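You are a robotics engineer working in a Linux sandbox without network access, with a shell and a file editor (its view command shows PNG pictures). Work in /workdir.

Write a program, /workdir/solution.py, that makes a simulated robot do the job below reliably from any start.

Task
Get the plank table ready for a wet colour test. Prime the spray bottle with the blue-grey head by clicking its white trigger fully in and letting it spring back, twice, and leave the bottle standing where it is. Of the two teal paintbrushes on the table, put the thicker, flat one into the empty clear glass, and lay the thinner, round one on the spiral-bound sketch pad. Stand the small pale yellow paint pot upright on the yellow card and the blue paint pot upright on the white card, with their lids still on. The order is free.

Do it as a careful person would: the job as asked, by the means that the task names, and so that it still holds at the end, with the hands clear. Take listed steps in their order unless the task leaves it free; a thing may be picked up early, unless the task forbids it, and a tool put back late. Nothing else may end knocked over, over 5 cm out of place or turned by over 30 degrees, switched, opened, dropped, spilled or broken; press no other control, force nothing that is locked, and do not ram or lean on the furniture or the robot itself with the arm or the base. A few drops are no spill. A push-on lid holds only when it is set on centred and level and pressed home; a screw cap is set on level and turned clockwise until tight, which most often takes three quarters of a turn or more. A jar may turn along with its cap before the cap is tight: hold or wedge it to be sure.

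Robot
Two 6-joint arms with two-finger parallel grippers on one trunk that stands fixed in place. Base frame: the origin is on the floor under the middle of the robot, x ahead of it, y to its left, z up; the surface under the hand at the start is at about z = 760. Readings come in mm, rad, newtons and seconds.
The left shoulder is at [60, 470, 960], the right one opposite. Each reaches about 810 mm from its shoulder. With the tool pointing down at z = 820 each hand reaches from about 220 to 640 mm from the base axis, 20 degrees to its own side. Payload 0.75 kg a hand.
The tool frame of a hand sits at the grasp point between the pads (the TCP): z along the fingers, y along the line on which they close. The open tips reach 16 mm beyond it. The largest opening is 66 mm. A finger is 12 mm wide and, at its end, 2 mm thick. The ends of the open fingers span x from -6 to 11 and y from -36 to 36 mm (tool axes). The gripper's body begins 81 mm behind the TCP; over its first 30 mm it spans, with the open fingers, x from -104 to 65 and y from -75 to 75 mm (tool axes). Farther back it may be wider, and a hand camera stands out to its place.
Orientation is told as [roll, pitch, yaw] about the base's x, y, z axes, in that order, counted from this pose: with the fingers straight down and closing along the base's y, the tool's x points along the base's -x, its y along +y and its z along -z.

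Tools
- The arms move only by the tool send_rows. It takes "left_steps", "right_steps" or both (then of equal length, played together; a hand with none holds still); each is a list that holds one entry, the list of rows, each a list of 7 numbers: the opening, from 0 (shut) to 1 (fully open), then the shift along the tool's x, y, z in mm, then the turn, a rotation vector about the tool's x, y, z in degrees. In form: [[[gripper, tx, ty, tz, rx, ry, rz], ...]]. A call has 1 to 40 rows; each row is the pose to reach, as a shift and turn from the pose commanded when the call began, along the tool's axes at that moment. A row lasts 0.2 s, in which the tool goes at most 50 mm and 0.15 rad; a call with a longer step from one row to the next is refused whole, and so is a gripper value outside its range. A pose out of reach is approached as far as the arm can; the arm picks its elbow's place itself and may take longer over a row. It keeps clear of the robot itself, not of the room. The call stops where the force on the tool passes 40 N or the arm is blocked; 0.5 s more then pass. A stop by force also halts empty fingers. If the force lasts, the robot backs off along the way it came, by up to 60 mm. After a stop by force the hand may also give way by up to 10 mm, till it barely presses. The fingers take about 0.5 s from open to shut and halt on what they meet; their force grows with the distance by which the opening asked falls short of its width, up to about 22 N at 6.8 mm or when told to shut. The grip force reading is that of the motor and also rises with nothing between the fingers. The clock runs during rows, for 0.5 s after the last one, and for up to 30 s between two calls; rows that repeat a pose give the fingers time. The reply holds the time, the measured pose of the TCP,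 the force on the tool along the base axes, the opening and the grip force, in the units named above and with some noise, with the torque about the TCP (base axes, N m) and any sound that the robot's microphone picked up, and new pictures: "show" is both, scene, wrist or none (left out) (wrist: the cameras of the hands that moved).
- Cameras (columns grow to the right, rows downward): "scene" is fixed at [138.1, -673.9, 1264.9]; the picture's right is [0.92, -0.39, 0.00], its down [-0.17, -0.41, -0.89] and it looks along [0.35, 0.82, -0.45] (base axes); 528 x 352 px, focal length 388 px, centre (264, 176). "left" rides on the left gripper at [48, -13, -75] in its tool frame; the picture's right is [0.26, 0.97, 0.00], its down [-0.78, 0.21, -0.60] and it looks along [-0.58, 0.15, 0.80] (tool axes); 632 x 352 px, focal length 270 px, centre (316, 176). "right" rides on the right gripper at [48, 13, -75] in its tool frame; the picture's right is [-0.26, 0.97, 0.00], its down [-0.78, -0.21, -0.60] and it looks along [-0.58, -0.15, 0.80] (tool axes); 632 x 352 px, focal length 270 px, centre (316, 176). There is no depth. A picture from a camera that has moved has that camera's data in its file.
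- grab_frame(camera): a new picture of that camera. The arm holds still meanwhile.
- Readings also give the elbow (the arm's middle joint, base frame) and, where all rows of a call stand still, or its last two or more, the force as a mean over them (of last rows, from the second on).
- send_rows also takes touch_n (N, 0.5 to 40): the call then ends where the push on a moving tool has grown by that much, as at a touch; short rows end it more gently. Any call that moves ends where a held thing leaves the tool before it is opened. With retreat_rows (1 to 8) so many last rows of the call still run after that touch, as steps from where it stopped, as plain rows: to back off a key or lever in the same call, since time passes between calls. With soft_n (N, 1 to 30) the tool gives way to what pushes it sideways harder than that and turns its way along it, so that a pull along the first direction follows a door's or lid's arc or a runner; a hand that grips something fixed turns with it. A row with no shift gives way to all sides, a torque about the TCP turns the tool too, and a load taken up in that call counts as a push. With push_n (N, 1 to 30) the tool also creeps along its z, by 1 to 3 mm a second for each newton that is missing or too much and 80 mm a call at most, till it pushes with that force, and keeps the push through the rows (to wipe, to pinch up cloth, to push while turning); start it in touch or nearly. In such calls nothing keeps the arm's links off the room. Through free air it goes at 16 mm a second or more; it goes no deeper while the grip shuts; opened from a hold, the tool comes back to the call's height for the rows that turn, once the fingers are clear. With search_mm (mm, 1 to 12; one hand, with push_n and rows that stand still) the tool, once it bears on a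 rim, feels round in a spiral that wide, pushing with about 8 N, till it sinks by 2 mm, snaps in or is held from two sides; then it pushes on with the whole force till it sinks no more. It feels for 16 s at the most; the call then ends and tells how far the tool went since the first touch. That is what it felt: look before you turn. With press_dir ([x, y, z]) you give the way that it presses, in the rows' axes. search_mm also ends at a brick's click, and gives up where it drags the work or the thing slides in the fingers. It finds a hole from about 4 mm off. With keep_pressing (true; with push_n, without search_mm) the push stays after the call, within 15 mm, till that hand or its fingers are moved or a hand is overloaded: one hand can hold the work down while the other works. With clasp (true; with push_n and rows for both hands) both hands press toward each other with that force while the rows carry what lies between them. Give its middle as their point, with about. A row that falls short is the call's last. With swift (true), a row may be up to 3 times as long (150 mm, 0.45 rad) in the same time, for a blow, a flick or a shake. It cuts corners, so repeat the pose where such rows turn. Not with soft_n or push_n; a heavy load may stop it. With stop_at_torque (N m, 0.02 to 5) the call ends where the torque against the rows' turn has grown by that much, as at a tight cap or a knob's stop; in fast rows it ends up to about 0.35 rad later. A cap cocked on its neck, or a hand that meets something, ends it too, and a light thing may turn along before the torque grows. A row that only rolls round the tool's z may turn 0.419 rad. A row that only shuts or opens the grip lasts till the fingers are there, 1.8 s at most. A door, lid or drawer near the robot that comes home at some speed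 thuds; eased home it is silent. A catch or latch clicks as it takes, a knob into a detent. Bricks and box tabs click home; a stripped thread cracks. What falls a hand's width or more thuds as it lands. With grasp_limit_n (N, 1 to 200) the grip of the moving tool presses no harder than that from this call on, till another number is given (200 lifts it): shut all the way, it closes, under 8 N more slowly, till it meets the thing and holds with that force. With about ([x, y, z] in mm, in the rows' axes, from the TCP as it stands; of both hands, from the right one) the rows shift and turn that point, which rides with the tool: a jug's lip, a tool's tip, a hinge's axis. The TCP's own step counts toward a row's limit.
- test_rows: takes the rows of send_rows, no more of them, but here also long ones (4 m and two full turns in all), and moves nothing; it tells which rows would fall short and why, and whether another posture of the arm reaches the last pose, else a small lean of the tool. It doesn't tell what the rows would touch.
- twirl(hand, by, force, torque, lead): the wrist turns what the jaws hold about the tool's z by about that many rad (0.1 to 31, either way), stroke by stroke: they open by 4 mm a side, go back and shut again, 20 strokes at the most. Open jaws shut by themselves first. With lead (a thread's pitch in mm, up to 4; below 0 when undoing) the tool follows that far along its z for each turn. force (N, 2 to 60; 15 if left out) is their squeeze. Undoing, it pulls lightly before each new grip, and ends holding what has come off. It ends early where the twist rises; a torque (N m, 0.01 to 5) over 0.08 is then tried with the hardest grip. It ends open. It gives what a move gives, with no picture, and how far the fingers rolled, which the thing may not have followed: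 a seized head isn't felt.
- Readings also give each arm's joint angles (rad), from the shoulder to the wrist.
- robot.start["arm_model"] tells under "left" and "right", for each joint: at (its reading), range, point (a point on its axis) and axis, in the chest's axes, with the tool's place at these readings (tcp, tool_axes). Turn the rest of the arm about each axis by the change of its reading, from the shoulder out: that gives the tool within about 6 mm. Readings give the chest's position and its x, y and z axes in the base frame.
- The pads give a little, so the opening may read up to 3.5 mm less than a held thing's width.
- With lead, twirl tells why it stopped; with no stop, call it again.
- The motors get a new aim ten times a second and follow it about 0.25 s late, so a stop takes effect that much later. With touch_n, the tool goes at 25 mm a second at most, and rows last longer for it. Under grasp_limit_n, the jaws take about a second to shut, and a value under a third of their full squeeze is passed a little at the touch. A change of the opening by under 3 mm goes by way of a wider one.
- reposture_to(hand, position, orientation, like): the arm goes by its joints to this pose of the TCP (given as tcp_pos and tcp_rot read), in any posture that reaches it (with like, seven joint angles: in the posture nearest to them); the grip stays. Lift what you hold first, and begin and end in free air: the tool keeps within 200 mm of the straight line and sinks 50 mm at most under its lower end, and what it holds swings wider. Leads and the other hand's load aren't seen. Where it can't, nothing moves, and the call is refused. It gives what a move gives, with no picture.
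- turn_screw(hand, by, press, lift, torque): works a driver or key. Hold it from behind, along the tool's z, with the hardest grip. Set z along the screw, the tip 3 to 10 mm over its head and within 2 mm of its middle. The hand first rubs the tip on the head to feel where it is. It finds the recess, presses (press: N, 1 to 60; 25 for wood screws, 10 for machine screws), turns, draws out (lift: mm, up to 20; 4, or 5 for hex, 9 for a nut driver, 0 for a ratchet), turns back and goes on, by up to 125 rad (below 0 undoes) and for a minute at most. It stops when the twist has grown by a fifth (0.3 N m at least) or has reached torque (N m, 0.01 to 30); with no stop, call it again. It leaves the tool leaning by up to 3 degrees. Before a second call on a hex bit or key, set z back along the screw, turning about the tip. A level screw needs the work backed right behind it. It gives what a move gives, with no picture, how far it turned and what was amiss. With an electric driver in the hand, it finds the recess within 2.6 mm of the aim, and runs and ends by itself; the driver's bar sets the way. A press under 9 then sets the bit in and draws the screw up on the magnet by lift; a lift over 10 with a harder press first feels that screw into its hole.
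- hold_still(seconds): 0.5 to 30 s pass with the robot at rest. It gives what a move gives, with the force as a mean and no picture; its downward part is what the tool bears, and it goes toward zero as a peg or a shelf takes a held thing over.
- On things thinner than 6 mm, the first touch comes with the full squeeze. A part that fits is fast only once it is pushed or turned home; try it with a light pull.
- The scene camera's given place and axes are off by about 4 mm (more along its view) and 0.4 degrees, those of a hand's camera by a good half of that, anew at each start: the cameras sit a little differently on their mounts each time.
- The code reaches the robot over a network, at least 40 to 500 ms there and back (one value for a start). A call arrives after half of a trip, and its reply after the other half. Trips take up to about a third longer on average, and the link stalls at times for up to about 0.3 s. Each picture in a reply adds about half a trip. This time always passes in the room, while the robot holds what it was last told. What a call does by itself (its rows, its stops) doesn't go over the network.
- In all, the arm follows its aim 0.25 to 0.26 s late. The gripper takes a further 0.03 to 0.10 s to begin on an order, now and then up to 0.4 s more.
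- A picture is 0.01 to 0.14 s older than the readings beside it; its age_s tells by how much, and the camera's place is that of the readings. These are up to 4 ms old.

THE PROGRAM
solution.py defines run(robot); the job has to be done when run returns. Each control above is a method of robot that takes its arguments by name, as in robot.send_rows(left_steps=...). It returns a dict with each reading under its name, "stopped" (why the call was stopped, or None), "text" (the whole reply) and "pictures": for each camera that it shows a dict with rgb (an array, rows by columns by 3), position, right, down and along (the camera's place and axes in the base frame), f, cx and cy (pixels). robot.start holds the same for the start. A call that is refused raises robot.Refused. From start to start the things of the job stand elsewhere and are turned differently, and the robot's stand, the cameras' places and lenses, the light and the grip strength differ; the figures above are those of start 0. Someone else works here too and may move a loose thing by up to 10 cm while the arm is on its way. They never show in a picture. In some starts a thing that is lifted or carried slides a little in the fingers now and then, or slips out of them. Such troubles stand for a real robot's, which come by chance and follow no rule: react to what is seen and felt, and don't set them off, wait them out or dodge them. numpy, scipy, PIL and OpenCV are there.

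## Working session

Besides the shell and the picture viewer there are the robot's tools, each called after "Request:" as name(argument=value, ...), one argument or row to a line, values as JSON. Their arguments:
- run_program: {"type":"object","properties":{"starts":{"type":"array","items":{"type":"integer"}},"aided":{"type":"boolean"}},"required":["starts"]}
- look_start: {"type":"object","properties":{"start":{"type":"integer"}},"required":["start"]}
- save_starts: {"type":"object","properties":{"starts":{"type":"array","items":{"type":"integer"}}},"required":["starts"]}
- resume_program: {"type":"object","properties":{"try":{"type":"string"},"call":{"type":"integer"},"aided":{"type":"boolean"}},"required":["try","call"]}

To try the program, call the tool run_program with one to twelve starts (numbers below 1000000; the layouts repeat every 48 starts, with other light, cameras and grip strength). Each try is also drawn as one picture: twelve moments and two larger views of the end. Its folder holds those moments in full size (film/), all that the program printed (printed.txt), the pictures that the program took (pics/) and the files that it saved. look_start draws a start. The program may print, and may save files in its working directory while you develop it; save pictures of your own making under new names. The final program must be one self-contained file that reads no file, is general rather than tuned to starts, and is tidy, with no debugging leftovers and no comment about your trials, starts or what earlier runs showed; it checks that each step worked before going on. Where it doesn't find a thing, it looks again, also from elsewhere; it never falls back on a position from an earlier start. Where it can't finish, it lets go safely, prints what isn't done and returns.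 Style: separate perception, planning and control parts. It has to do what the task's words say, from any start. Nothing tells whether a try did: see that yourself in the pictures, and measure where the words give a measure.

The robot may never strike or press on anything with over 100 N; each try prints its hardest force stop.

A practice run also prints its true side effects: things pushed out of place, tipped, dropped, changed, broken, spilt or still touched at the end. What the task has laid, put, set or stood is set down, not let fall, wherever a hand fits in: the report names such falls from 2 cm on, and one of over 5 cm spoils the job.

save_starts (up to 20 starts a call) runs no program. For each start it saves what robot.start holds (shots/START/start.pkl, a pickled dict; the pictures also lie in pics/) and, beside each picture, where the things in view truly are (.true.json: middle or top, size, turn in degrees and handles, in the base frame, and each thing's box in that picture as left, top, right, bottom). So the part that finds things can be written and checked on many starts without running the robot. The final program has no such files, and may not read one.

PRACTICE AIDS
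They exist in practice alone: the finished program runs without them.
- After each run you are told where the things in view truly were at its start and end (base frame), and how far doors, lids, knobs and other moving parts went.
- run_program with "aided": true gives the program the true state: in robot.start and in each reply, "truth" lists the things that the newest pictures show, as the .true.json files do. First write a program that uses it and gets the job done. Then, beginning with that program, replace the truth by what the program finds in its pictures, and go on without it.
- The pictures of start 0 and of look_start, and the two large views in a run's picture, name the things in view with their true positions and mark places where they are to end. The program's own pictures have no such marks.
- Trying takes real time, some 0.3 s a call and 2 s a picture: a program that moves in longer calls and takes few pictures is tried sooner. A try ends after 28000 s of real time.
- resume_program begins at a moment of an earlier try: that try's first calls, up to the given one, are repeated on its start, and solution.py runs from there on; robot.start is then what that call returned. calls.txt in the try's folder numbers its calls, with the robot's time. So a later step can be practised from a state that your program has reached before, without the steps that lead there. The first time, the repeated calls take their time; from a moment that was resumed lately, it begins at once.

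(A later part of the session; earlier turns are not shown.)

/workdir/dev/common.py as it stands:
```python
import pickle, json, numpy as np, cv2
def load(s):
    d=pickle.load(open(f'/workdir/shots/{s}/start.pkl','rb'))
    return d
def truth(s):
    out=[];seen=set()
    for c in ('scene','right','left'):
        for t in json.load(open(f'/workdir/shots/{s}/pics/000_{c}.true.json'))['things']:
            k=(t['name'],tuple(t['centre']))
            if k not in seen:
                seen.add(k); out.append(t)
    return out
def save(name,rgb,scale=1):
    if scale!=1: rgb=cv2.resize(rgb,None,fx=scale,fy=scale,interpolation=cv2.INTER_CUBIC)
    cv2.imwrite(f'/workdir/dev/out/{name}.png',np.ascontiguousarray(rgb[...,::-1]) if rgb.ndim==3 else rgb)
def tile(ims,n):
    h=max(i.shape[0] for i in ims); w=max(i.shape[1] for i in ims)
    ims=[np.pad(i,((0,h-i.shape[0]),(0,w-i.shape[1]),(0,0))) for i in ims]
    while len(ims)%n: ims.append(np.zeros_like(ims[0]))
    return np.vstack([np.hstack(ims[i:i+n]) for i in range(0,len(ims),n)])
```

View /workdir/dev/out/sc0.png

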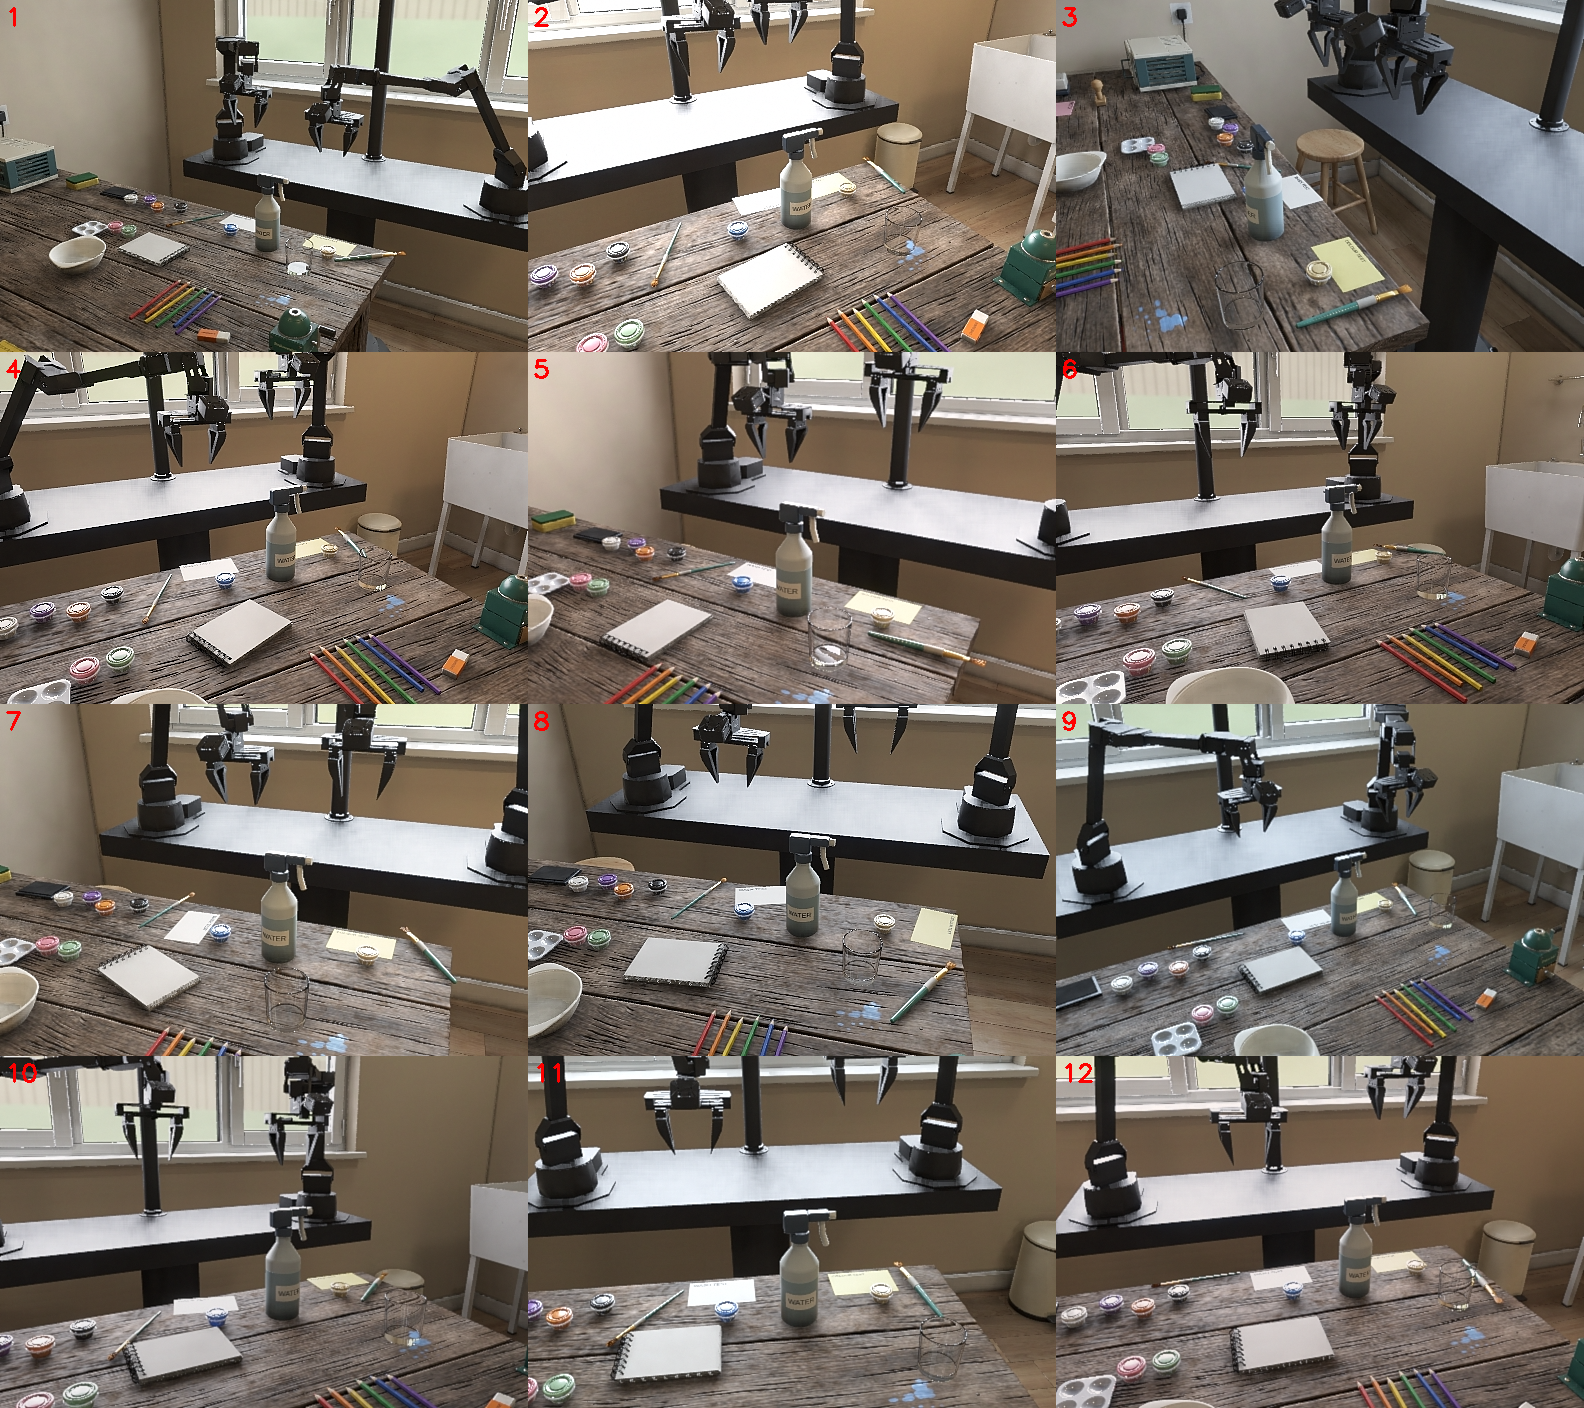

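View /workdir/dev/out/sc1.png

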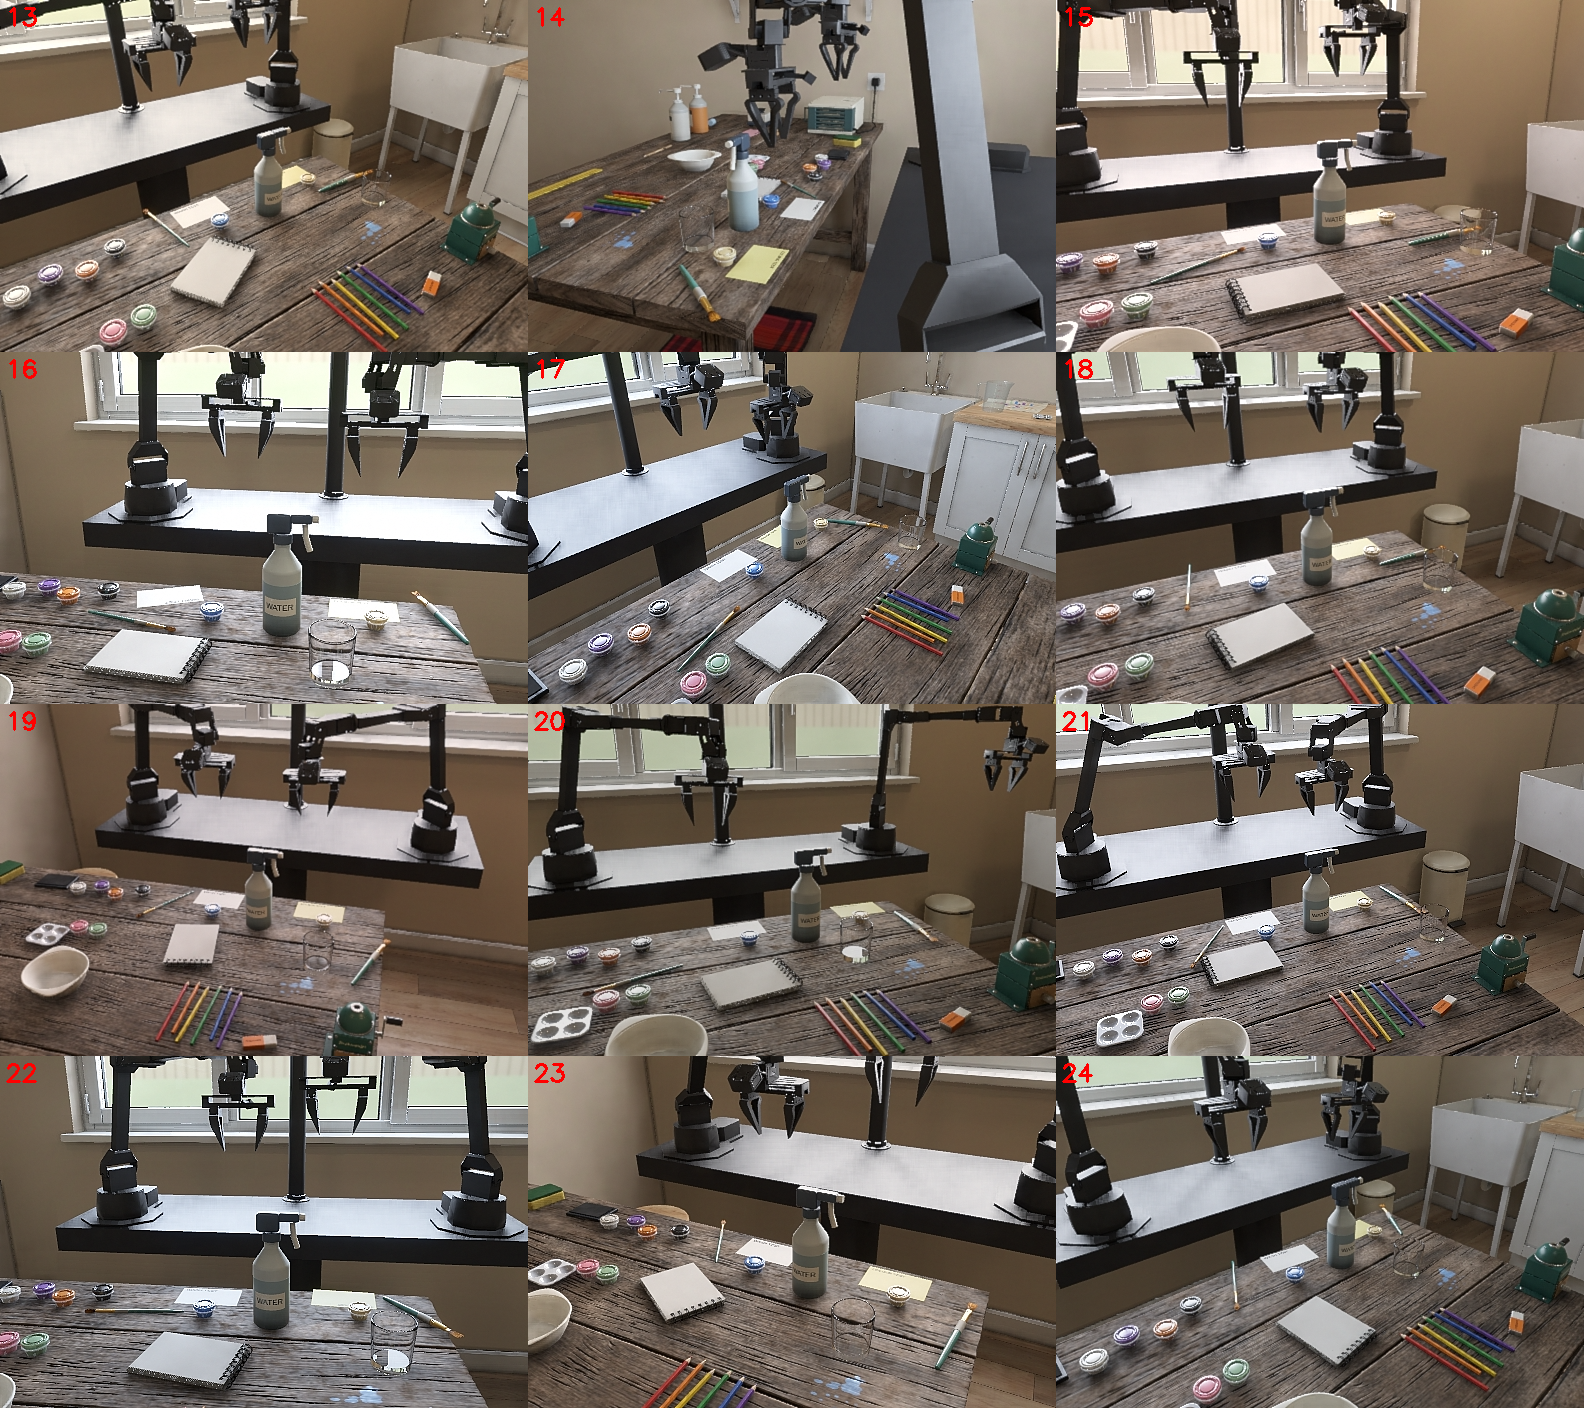

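```bash
cd /workdir/dev; python3 -c "
from common import *
ims=[]
for s in (2,7,8,11,12,4):
    d=load(s); T=json.load(open(f'/workdir/shots/{s}/pics/000_scene.true.json'))['things']
    b=[t for t in T if t['name']=='water spray bottle'][0]['box']
    im=d['pictures']['scene']['rgb']
    cx=(b[0]+b[2])//2
    ims.append(cv2.resize(im[b[1]-8:b[1]+72,cx-32:cx+32],None,fx=8,fy=8,interpolation=cv2.INTER_CUBIC))
save('bot',tile(ims,3))
for t in truth(2): print(t)
"
```

```text
{'name': 'spray bottle trigger', 'centre': [485.0, 78.0, 928.0], 'handles': [[485.0, 82.0, 926.0]], 'moves': 'turns', 'axis': [-1.0, 0.0, 0.0], 'pivot': [485.0, 75.0, 954.0], 'now': -0.0, 'shut_open': [0.0, 20.0], 'box': [281, 138, 289, 159]}
{'name': 'flat paintbrush', 'centre': [425.0, 334.0, 767.0], 'size': [189.0, 15.0, 14.0], 'yaw': -8.0, 'tilt': 2, 'foot_top_z': [757.0, 777.0], 'handles': [[408.0, 337.0, 767.0]], 'box': [335, 157, 378, 194]}
{'name': 'mixing glass', 'centre': [661.0, 174.0, 797.0], 'size': [68.0, 66.0, 75.0], 'yaw': -171.0, 'tilt': 0, 'foot_top_z': [760.0, 835.0], 'box': [356, 206, 394, 257]}
{'name': 'round paintbrush', 'centre': [453.0, -230.0, 764.0], 'size': [188.0, 10.0, 8.0], 'yaw': 150.0, 'tilt': 1, 'foot_top_z': [758.0, 769.0], 'handles': [[474.0, -242.0, 764.0]], 'box': [123, 223, 154, 287]}
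{'name': 'sketch pad', 'centre': [618.0, -86.0, 769.0], 'size': [109.0, 165.0, 19.0], 'yaw': 8.0, 'tilt': 0, 'foot_top_z': [760.0, 779.0], 'box': [189, 242, 296, 321]}
{'name': 'paint pot', 'centre': [450.0, 200.0, 770.0], 'size': [42.0, 40.0, 21.0], 'yaw': 90.0, 'tilt': 0, 'foot_top_z': [760.0, 781.0], 'box': [311, 190, 328, 198]}
{'name': 'painting card', 'centre': [390.0, 180.0, 760.0], 'size': [127.0, 76.0, 0.0], 'yaw': 90.0, 'tilt': 0, 'foot_top_z': [760.0, 760.0], 'box': [284, 173, 324, 199]}
{'name': 'paint pot', 'centre': [470.0, -90.0, 770.0], 'size': [42.0, 40.0, 21.0], 'yaw': 90.0, 'tilt': 0, 'foot_top_z': [760.0, 781.0], 'box': [201, 231, 220, 240]}
{'name': 'painting card', 'centre': [376.0, 11.0, 760.0], 'size': [127.0, 76.0, 0.0], 'yaw': -97.0, 'tilt': 0, 'foot_top_z': [760.0, 760.0], 'box': [204, 188, 253, 216]}
{'name': 'water spray bottle', 'centre': [485.0, 51.0, 864.0], 'size': [91.0, 66.0, 208.0], 'yaw': 90.0, 'tilt': 0, 'foot_top_z': [760.0, 968.0], 'box': [252, 128, 295, 230]}
{'name': 'paint pot lid', 'centre': [470.0, -90.0, 781.0], 'size': [42.0, 42.0, 5.0], 'yaw': 90.0, 'tilt': 0, 'foot_top_z': [778.0, 784.0], 'box': [200, 221, 220, 235]}
{'name': 'paint pot lid', 'centre': [450.0, 200.0, 781.0], 'size': [42.0, 42.0, 5.0], 'yaw': 90.0, 'tilt': 0, 'foot_top_z': [778.0, 784.0], 'box': [311, 182, 328, 192]}
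{'name': 'paint pot lid', 'centre': [420.0, -315.0, 781.0], 'size': [42.0, 42.0, 5.0], 'yaw': -69.0, 'tilt': 0, 'foot_top_z': [778.0, 784.0], 'box': [78, 242, 102, 257]}
{'name': 'paint pot', 'centre': [420.0, -315.0, 770.0], 'size': [42.0, 40.0, 21.0], 'yaw': -69.0, 'tilt': 0, 'foot_top_z': [760.0, 781.0], 'box': [83, 250, 102, 262]}
{'name': 'top page', 'centre': [617.0, -89.0, 772.0], 'handles': [[627.0, -160.0, 772.0]], 'moves': 'turns', 'axis': [-0.99, -0.14, 0.0], 'pivot': [606.0, -14.0, 770.0], 'now': -0.0, 'shut_open': [0.0, 182.0], 'box': [190, 243, 295, 315]}
```

View /workdir/dev/out/bot.png

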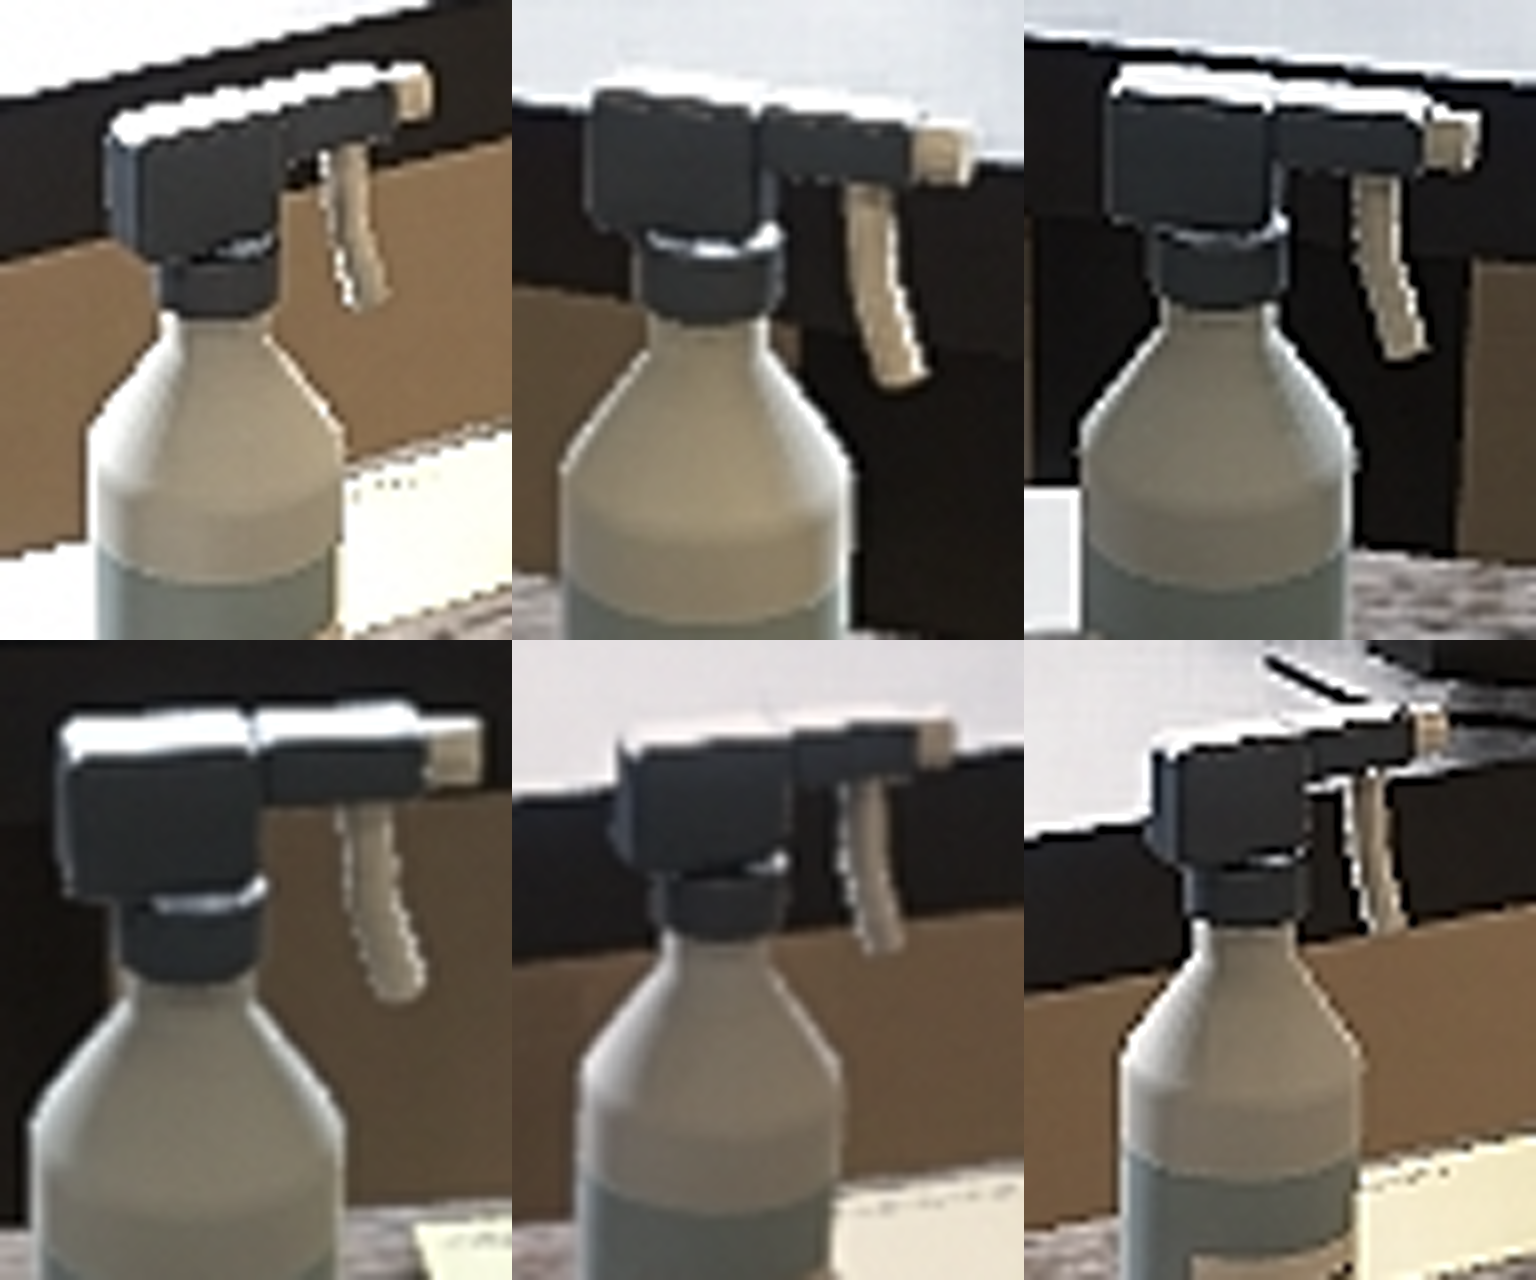

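```bash
cd /workdir; cat > dev/base0.py <<'E'
import pickle
import numpy as np
from scipy.spatial.transform import Rotation as Rot
R0=np.diag([-1.,1.,-1.])
def rpy2R(r): return Rot.from_euler('xyz',r).as_matrix()@R0
def R2rpy(R): return Rot.from_matrix(R@R0).as_euler('xyz')
LOG=[]
class H:
    def __init__(s,robot):
        s.r=robot; s.last=robot.start; LOG.append(('start',None,robot.start))
        s.cmd={h:s.pose(h) for h in('left','right')}
        s.g={'left':1.,'right':1.}
    def pose(s,h): return np.array(s.last[h+'_tcp_pos']),rpy2R(s.last[h+'_tcp_rot'])
    def rows(s,h,p,R,n=None,step=30):
        p0,Ra=s.cmd[h]
        t=Ra.T@(np.array(p)-p0); w=Rot.from_matrix(Ra.T@R).as_rotvec()
        need=int(max(np.linalg.norm(t)/step,np.linalg.norm(w)/0.12))+1
        if n is None: return need
        return [[s.g[h],*(t*k/n),*np.degrees(w*k/n)] for k in range(1,n+1)]
    def move(s,show='none',hold=2,step=30,opts={},**T):
        n=max(s.rows(h,*v,step=step) for h,v in T.items())
        kw={}
        for h,v in T.items():
            r=s.rows(h,*v,n=n); kw[h+'_steps']=[[list(map(float,x)) for x in r+[r[-1]]*hold]]
        s.last=s.r.send_rows(show=show,**kw,**opts)
        for h,v in T.items():
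            s.cmd[h]=(np.array(v[0],float),v[1]); p,R=s.pose(h)
            print(h,np.round(v[0]),'err',np.round(p-v[0],1),np.round(np.degrees(Rot.from_matrix(R@v[1].T).as_rotvec()),1),'F',s.last[h+'_force'],s.last['stopped'],s.last[h+'_opening'])
        LOG.append(('move',dict(s.cmd),s.last))
        return s.last
    def dump(s): pickle.dump(LOG,open('log.pkl','wb'))
def D(r,p,y): return rpy2R(np.radians([r,p,y]))
E
cat dev/base0.py > solution.py; cat >> solution.py <<'E'
def run(robot):
    h=H(robot)
    try:
        r=h.move(show='wrist',left=((330,230,1040),D(0,0,0)),right=((330,-200,1040),D(0,0,0)))
        print(r['text']); print(r.keys())
        h.move(show='wrist',left=((400,230,1040),D(0,0,0)),right=((400,-200,1040),D(0,0,0)))
        h.move(show='wrist',left=((400,160,1040),D(0,0,0)),right=((400,-130,1040),D(0,0,0)))
        h.move(show='wrist',left=((400,250,1040),D(0,20,0)),right=((400,-200,1040),D(0,20,0)))
        h.move(show='wrist',left=((430,250,940),D(0,0,0)),right=((430,-200,940),D(0,0,0)))
        h.move(show='wrist',left=((430,250,940),D(0,0,-50)),right=((430,-200,940),D(0,0,50)))
        h.move(show='wrist',left=((430,250,940),D(0,0,50)),right=((430,-200,940),D(0,0,-50)))
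        h.move(show='wrist',left=((450,210,870),D(0,0,0)),right=((470,-100,870),D(0,0,0)))
        h.move(show='both',left=((450,210,820),D(0,0,0)),right=((470,-100,820),D(0,0,0)))
        for k in range(1,6):
            h.move(left=((450+k,210,820),D(0,0,0)),right=((470,-100+k,820),D(0,0,0)))
        for k in range(1,6):
            h.move(left=((455,210,820+k),D(0,0,0)),right=((470,-95,820-k),D(0,0,0)))
        h.g={'left':0.,'right':0.5}
        h.move(show='wrist',left=((450,250,900),D(0,0,0)),right=((470,-160,900),D(0,0,0)),hold=4)
        h.g={'left':1.,'right':1.}
        h.move(show='wrist',left=((560,260,920),D(0,-30,-20)),right=((560,-200,920),D(0,-30,20)))
        print(robot.grab_frame(camera='scene').keys())
    finally:
        h.dump()
E
```

```text
(no output)
```

Request:
run_program(
  starts=[2],
  aided=true,
)

```text
start 2: the program ran to its end; ended at 37 s after 22 calls; force stops 0; side effects: none; picture: runs/003_start2/film.png
truly, at the start (base frame, mm): spray bottle trigger middle [485.0, 78.0, 928.0], turned to -0.0 degrees (shut 0.0, open 20.0); flat paintbrush middle [425.0, 334.0, 767.0], turned -8.0 degrees; mixing glass middle [661.0, 174.0, 797.0], turned -171.0 degrees; round paintbrush middle [453.0, -230.0, 764.0], turned 150.0 degrees; sketch pad middle [618.0, -86.0, 769.0], turned 8.0 degrees; paint pot middle [450.0, 200.0, 770.0], turned 90.0 degrees; painting card middle [390.0, 180.0, 760.0], turned 90.0 degrees; paint pot middle [470.0, -90.0, 770.0], turned 90.0 degrees; painting card middle [376.0, 11.0, 760.0], turned -97.0 degrees; water spray bottle middle [485.0, 51.0, 864.0], turned 90.0 degrees; paint pot lid middle [470.0, -90.0, 781.0], turned 90.0 degrees; paint pot lid middle [450.0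, 200.0, 781.0], turned 90.0 degrees; paint pot lid middle [420.0, -315.0, 781.0], turned -69.0 degrees; paint pot middle [420.0, -315.0, 770.0], turned -69.0 degrees; top page middle [617.0, -89.0, 772.0], turned to -0.0 degrees (shut 0.0, open 182.0)
truly, at the end (base frame, mm): spray bottle trigger middle [485.0, 78.0, 928.0], turned to -0.0 degrees (shut 0.0, open 20.0); flat paintbrush middle [425.0, 334.0, 767.0], turned -8.0 degrees; mixing glass middle [661.0, 174.0, 797.0], turned -171.0 degrees; round paintbrush middle [453.0, -230.0, 764.0], turned 150.0 degrees; sketch pad middle [618.0, -86.0, 769.0], turned 8.0 degrees; paint pot middle [450.0, 200.0, 770.0], turned 90.0 degrees; painting card middle [390.0, 180.0, 760.0], turned 90.0 degrees; paint pot middle [470.0, -90.0, 770.0], turned 90.0 degrees; painting card middle [376.0, 11.0, 760.0], turned -97.0 degrees; top page middle [617.0, -89.0, 772.0], turned to -0.0 degrees (shut 0.0, open 182.0); paint pot lid middle [450.0, 200.0, 781.0], turned 90.0 degrees; paint pot lid middle [470.0, -90.0, 781.0], turned 90.0 degrees; paint pot lid middle [627.0, -331.0, 781.0], turned -20.0 degrees; paint pot middle [627.0, -331.0, 770.0], turned -20.0 degrees; paint pot lid middle [420.0, -315.0, 781.0], turned -69.0 degrees; paint pot middle [420.0, -315.0, 770.0], turned -69.0 degrees
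truly, parts that move: spray bottle trigger turns from 0 (shut) to 20 (open) degrees: -0 at the start, -0 to -0 on the way, -0 at the end; top page turns from 0 (shut) to 182 (open) degrees: -0 at the start, -0 to -0 on the way, -0 at the end
10 870] err [-2.5  1.4  2.3] [-0.2  0.4  0.5] F [-14.7, 10.7, 1.9] None 66.2
right [ 470 -100  870] err [-0.3  0.2  3.7] [ 0.5  0.2 -0.3] F [-4.7, -4.3, 2.4] None 66.1
left [450 210 820] err [ 1.7 -3.   7.1] [-0.7 -0.5  0.4] F [4.4, -1.7, 5.6] None 66.2
right [ 470 -100  820] err [1.9 2.7 7. ] [ 0.8 -0.2 -0.3] F [2.4, 0.6, 4.8] None 66.1
left [451 210 820] err [-0.3 -2.7  4.7] [-0.5 -0.3  0.4] F [-3.2, 2.3, 3.6] None 66.2
right [470 -99 820] err [1.6 1.6 6.6] [ 0.8 -0.2 -0.3] F [1.0, -0.4, 4.8] None 66.1
left [452 210 820] err [-1.2 -2.6  3.9] [-0.5 -0.2  0.3] F [-7.4, 4.5, 3.4] None 66.2
right [470 -98 820] err [0.6 1.1 5.3] [ 0.7 -0.1 -0.2] F [-8.9, -7.5, 2.6] None 66.1
left [453 210 820] err [-2.3 -2.7  3.1] [-0.4 -0.2  0.2] F [-12.0, 5.8, 2.4] None 66.2
right [470 -97 820] err [0.4 0.1 4.1] [ 0.6 -0.  -0.1] F [-17.4, -16.2, 1.3] None 66.1
left [454 210 820] err [-3.2 -2.4  2.5] [-0.3 -0.   0.2] F [-15.7, 9.2, 1.5] None 66.2
right [470 -96 820] err [-0.6  0.5  3.6] [0.6 0.  0. ] F [-17.4, -15.9, 1.3] None 66.1
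left [455 210 820] err [-3.3 -1.9  2.5] [-0.3 -0.   0.2] F [-16.1, 9.1, 2.0] None 66.2
right [470 -95 820] err [-0.6  0.4  4.4] [0.6 0.  0. ] F [-16.8, -16.7, 1.4] None 66.1
left [455 210 821] err [-3.  -2.   1.7] [-0.3 -0.   0.2] F [-13.9, 9.3, 0.9] None 66.2
right [470 -95 819] err [-0.4  1.3  4.4] [0.6 0.  0. ] F [-16.3, -16.6, 0.7] None 66.1
left [455 210 822] err [-3.2 -1.8  0.8] [-0.3  0.1  0.2] F [-13.2, 9.6, 1.5] None 66.2
right [470 -95 818] err [-0.4  1.6  5.3] [0.6 0.  0. ] F [-11.1, -10.7, 3.8] None 66.1
left [455 210 823] err [-3.5 -1.7  0.2] [-0.2  0.2  0.2] F [-15.3, 9.7, -0.2] None 66.2
right [470 -95 817] err [-0.8  1.4  4.8] [ 0.5  0.1 -0. ] F [-14.2, -13.5, 1.9] None 66.1
left [455 210 824] err [-3.2 -1.8 -0.6] [-0.2  0.2  0.2] F [-13.1, 7.6, 0.3] None 66.2
right [470 -95 816] err [-0.7  1.5  5.7] [ 0.5  0.1 -0. ] F [-8.4, -8.6, 3.1] None 66.1
left [455 210 825] err [-3.3 -1.8 -1.3] [-0.1  0.3  0.2] F [-12.2, 6.9, -0.9] None 66.2
right [470 -95 815] err [0.3 2.2 6.4] [ 0.7 -0.1  0. ] F [3.7, 3.8, 4.3] None 66.1
left [450 250 900] err [ 0.3 -3.7 -9.8] [ 0.2  1.2 -0.1] F [16.1, -9.3, -3.2] None 0.1
right [ 470 -160  900] err [ -3.3   1.5 -13.8] [-0.6  1.7  0. ] F [18.3, 14.7, -1.7] None 33.2
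left [560 260 920] err [-1.3 -2.2 -8.7] [-0.1  1.3  0.1] F [13.6, -5.9, 1.4] None 65.5
right [ 560 -200  920] err [ -3.6  -0.3 -17.2] [-0.2  2.2  0. ] F [17.1, 10.8, -2.7] None 65.9
dict_keys(['stopped', 'text', 'taken', 'truth', 'pictures'])
```

```bash
cd /workdir; ls -la runs/003_start2 | head -20; head -75 runs/003_start2/printed.txt | cut -c1-220; cd dev; python3 -c "
from common import *
L=pickle.load(open('/workdir/runs/003_start2/log.pkl','rb'))
for h in ('left','right'):
    ims=[r['pictures'][h]['rgb'] for _,_,r in L if h in r.get('pictures',{})]
    save('e_'+h,tile(ims,3))
"
```

```text
total 18372
drwxr-xr-x 4 agent agent     4096 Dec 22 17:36 .
drwxr-xr-x 3 agent agent     4096 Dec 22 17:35 ..
-rw-r--r-- 1 agent agent      427 Jan  1  1970 calls.txt
drwxr-xr-x 2 agent agent     4096 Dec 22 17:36 film
-rw-r--r-- 1 agent agent  1523609 Jan  1  1970 film.png
-rw-r--r-- 1 agent agent 17253481 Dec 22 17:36 log.pkl
drwxr-xr-x 2 agent agent     4096 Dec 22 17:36 pics
-rw-r--r-- 1 agent agent     5194 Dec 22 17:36 printed.txt
-rw-r--r-- 1 agent agent     3092 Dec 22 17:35 solution.py
left [ 330  230 1040] err [-0.1 -0.8 -5.8] [0.6 0.7 0.2] F [12.9, -12.0, 4.8] None 66.2
right [ 330 -200 1040] err [ 0.8  2.9 -6.2] [-0.4  0.6  0. ] F [11.6, 13.6, 3.5] None 66.1
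time_s: 2.0
left_tcp_pos: [329.9, 229.2, 1034.2]
left_tcp_rot: [0.011, 0.012, 0.004]
left_force: [12.9, -12.0, 4.8]
left_mean force: [12.45, -12.15, 5.5]
left_wrist_torque: [0.29, 0.21, 0.09]
left_opening: 66.2
left_grasp_force: 0.2
left_joint angles: [0.728, 0.021, 0.0, 1.632, 0.002, 1.506, 0.73]
left_elbow: [107.9, 425.4, 1260.7]
right_tcp_pos: [330.8, -197.1, 1033.8]
right_tcp_rot: [-0.007, 0.011, 0.0]
right_force: [11.6, 13.6, 3.5]
right_mean force: [11.38, 12.43, 4.16]
right_wrist_torque: [-0.32, 0.21, 0.0]
right_opening: 66.1
right_grasp_force: 0.1
right_joint angles: [0.789, 0.094, 0.0, 1.541, 0.003, 1.52, 0.787]
right_elbow: [124.3, -406.0, 1252.7]
left joints allow a turn about the tool's z of: [3.665, -2.269]
right joints allow a turn about the tool's z of: [2.269, -3.84]
chest position: [0.1, -0.0, 960.0]
chest axes: [[1.0, 0.0, 0.0], [0.0, 1.0, 0.0], [0.0, 0.0, 1.0]]
dict_keys(['stopped', 'text', 'time_s', 'left_tcp_pos', 'left_tcp_rot', 'left_force', 'left_mean force', 'left_wrist_torque', 'left_opening', 'left_grasp_force', 'left_joint angles', 'left_elbow', 'right_tcp_pos', 'right
left [ 400  230 1040] err [-1.6  1.8 -0.5] [-0.2  0.1  0. ] F [-14.4, 10.6, -9.1] None 66.2
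right [ 400 -200 1040] err [-1.9  0.9  3.8] [ 0.5 -0.2  0. ] F [-13.5, -10.1, -7.2] None 66.1
left [ 400  160 1040] err [0.  2.8 0.7] [-0.1  0.1 -0.1] F [-15.8, 16.1, -10.0] None 66.2
right [ 400 -130 1040] err [-1.  -1.9  4.8] [ 0.5 -0.1  0. ] F [-14.0, -14.9, -7.8] None 66.1
left [ 400  250 1040] err [ 0.9 -0.5  5.4] [-0.9 -0.8 -0.1] F [1.2, -1.8, 5.3] None 66.2
right [ 400 -200 1040] err [-2.3 -0.8  4.1] [ 0.8 -0.1  0.1] F [-17.7, -10.8, -8.8] None 66.1
left [430 250 940] err [-1.1  0.  -7.9] [ 0.3  1.8 -0. ] F [17.7, -10.0, 0.5] None 66.2
right [ 430 -200  940] err [ -0.6  -0.2 -12.3] [-0.3  1.5 -0.1] F [17.3, 11.2, 0.5] None 66.1
left [430 250 940] err [-0.2 -1.  -8.5] [0.2 1.2 0.4] F [11.2, -5.2, -2.3] None 66.2
right [ 430 -200  940] err [ -0.9  -0.5 -11.5] [-0.3  1.5 -0.5] F [10.5, 7.0, -2.6] None 66.1
left [430 250 940] err [-0.7 -0.8 -8.1] [ 0.3  1.3 -0.4] F [9.3, -5.2, -1.0] None 66.2
right [ 430 -200  940] err [ -1.1   0.2 -10.5] [-0.2  1.4  0.1] F [2.7, 0.8, -5.2] None 66.1
left [450 210 870] err [-2.5  1.4  2.3] [-0.2  0.4  0.5] F [-14.7, 10.7, 1.9] None 66.2
right [ 470 -100  870] err [-0.3  0.2  3.7] [ 0.5  0.2 -0.3] F [-4.7, -4.3, 2.4] None 66.1
left [450 210 820] err [ 1.7 -3.   7.1] [-0.7 -0.5  0.4] F [4.4, -1.7, 5.6] None 66.2
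right [ 470 -100  820] err [1.9 2.7 7. ] [ 0.8 -0.2 -0.3] F [2.4, 0.6, 4.8] None 66.1
left [451 210 820] err [-0.3 -2.7  4.7] [-0.5 -0.3  0.4] F [-3.2, 2.3, 3.6] None 66.2
right [470 -99 820] err [1.6 1.6 6.6] [ 0.8 -0.2 -0.3] F [1.0, -0.4, 4.8] None 66.1
left [452 210 820] err [-1.2 -2.6  3.9] [-0.5 -0.2  0.3] F [-7.4, 4.5, 3.4] None 66.2
right [470 -98 820] err [0.6 1.1 5.3] [ 0.7 -0.1 -0.2] F [-8.9, -7.5, 2.6] None 66.1
left [453 210 820] err [-2.3 -2.7  3.1] [-0.4 -0.2  0.2] F [-12.0, 5.8, 2.4] None 66.2
right [470 -97 820] err [0.4 0.1 4.1] [ 0.6 -0.  -0.1] F [-17.4, -16.2, 1.3] None 66.1
left [454 210 820] err [-3.2 -2.4  2.5] [-0.3 -0.   0.2] F [-15.7, 9.2, 1.5] None 66.2
right [470 -96 820] err [-0.6  0.5  3.6] [0.6 0.  0. ] F [-17.4, -15.9, 1.3] None 66.1
left [455 210 820] err [-3.3 -1.9  2.5] [-0.3 -0.   0.2] F [-16.1, 9.1, 2.0] None 66.2
right [470 -95 820] err [-0.6  0.4  4.4] [0.6 0.  0. ] F [-16.8, -16.7, 1.4] None 66.1
left [455 210 821] err [-3.  -2.   1.7] [-0.3 -0.   0.2] F [-13.9, 9.3, 0.9] None 66.2
right [470 -95 819] err [-0.4  1.3  4.4] [0.6 0.  0. ] F [-16.3, -16.6, 0.7] None 66.1
left [455 210 822] err [-3.2 -1.8  0.8] [-0.3  0.1  0.2] F [-13.2, 9.6, 1.5] None 66.2
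right [470 -95 818] err [-0.4  1.6  5.3] [0.6 0.  0. ] F [-11.1, -10.7, 3.8] None 66.1
left [455 210 823] err [-3.5 -1.7  0.2] [-0.2  0.2  0.2] F [-15.3, 9.7, -0.2] None 66.2
right [470 -95 817] err [-0.8  1.4  4.8] [ 0.5  0.1 -0. ] F [-14.2, -13.5, 1.9] None 66.1
left [455 210 824] err [-3.2 -1.8 -0.6] [-0.2  0.2  0.2] F [-13.1, 7.6, 0.3] None 66.2
right [470 -95 816] err [-0.7  1.5  5.7] [ 0.5  0.1 -0. ] F [-8.4, -8.6, 3.1] None 66.1
left [455 210 825] err [-3.3 -1.8 -1.3] [-0.1  0.3  0.2] F [-12.2, 6.9, -0.9] None 66.2
right [470 -95 815] err [0.3 2.2 6.4] [ 0.7 -0.1  0. ] F [3.7, 3.8, 4.3] None 66.1
left [450 250 900] err [ 0.3 -3.7 -9.8] [ 0.2  1.2 -0.1] F [16.1, -9.3, -3.2] None 0.1
right [ 470 -160  900] err [ -3.3   1.5 -13.8] [-0.6  1.7  0. ] F [18.3, 14.7, -1.7] None 33.2
left [560 260 920] err [-1.3 -2.2 -8.7] [-0.1  1.3  0.1] F [13.6, -5.9, 1.4] None 65.5
right [ 560 -200  920] err [ -3.6  -0.3 -17.2] [-0.2  2.2  0. ] F [17.1, 10.8, -2.7] None 65.9
dict_keys(['stopped', 'text', 'taken', 'truth', 'pictures'])
```

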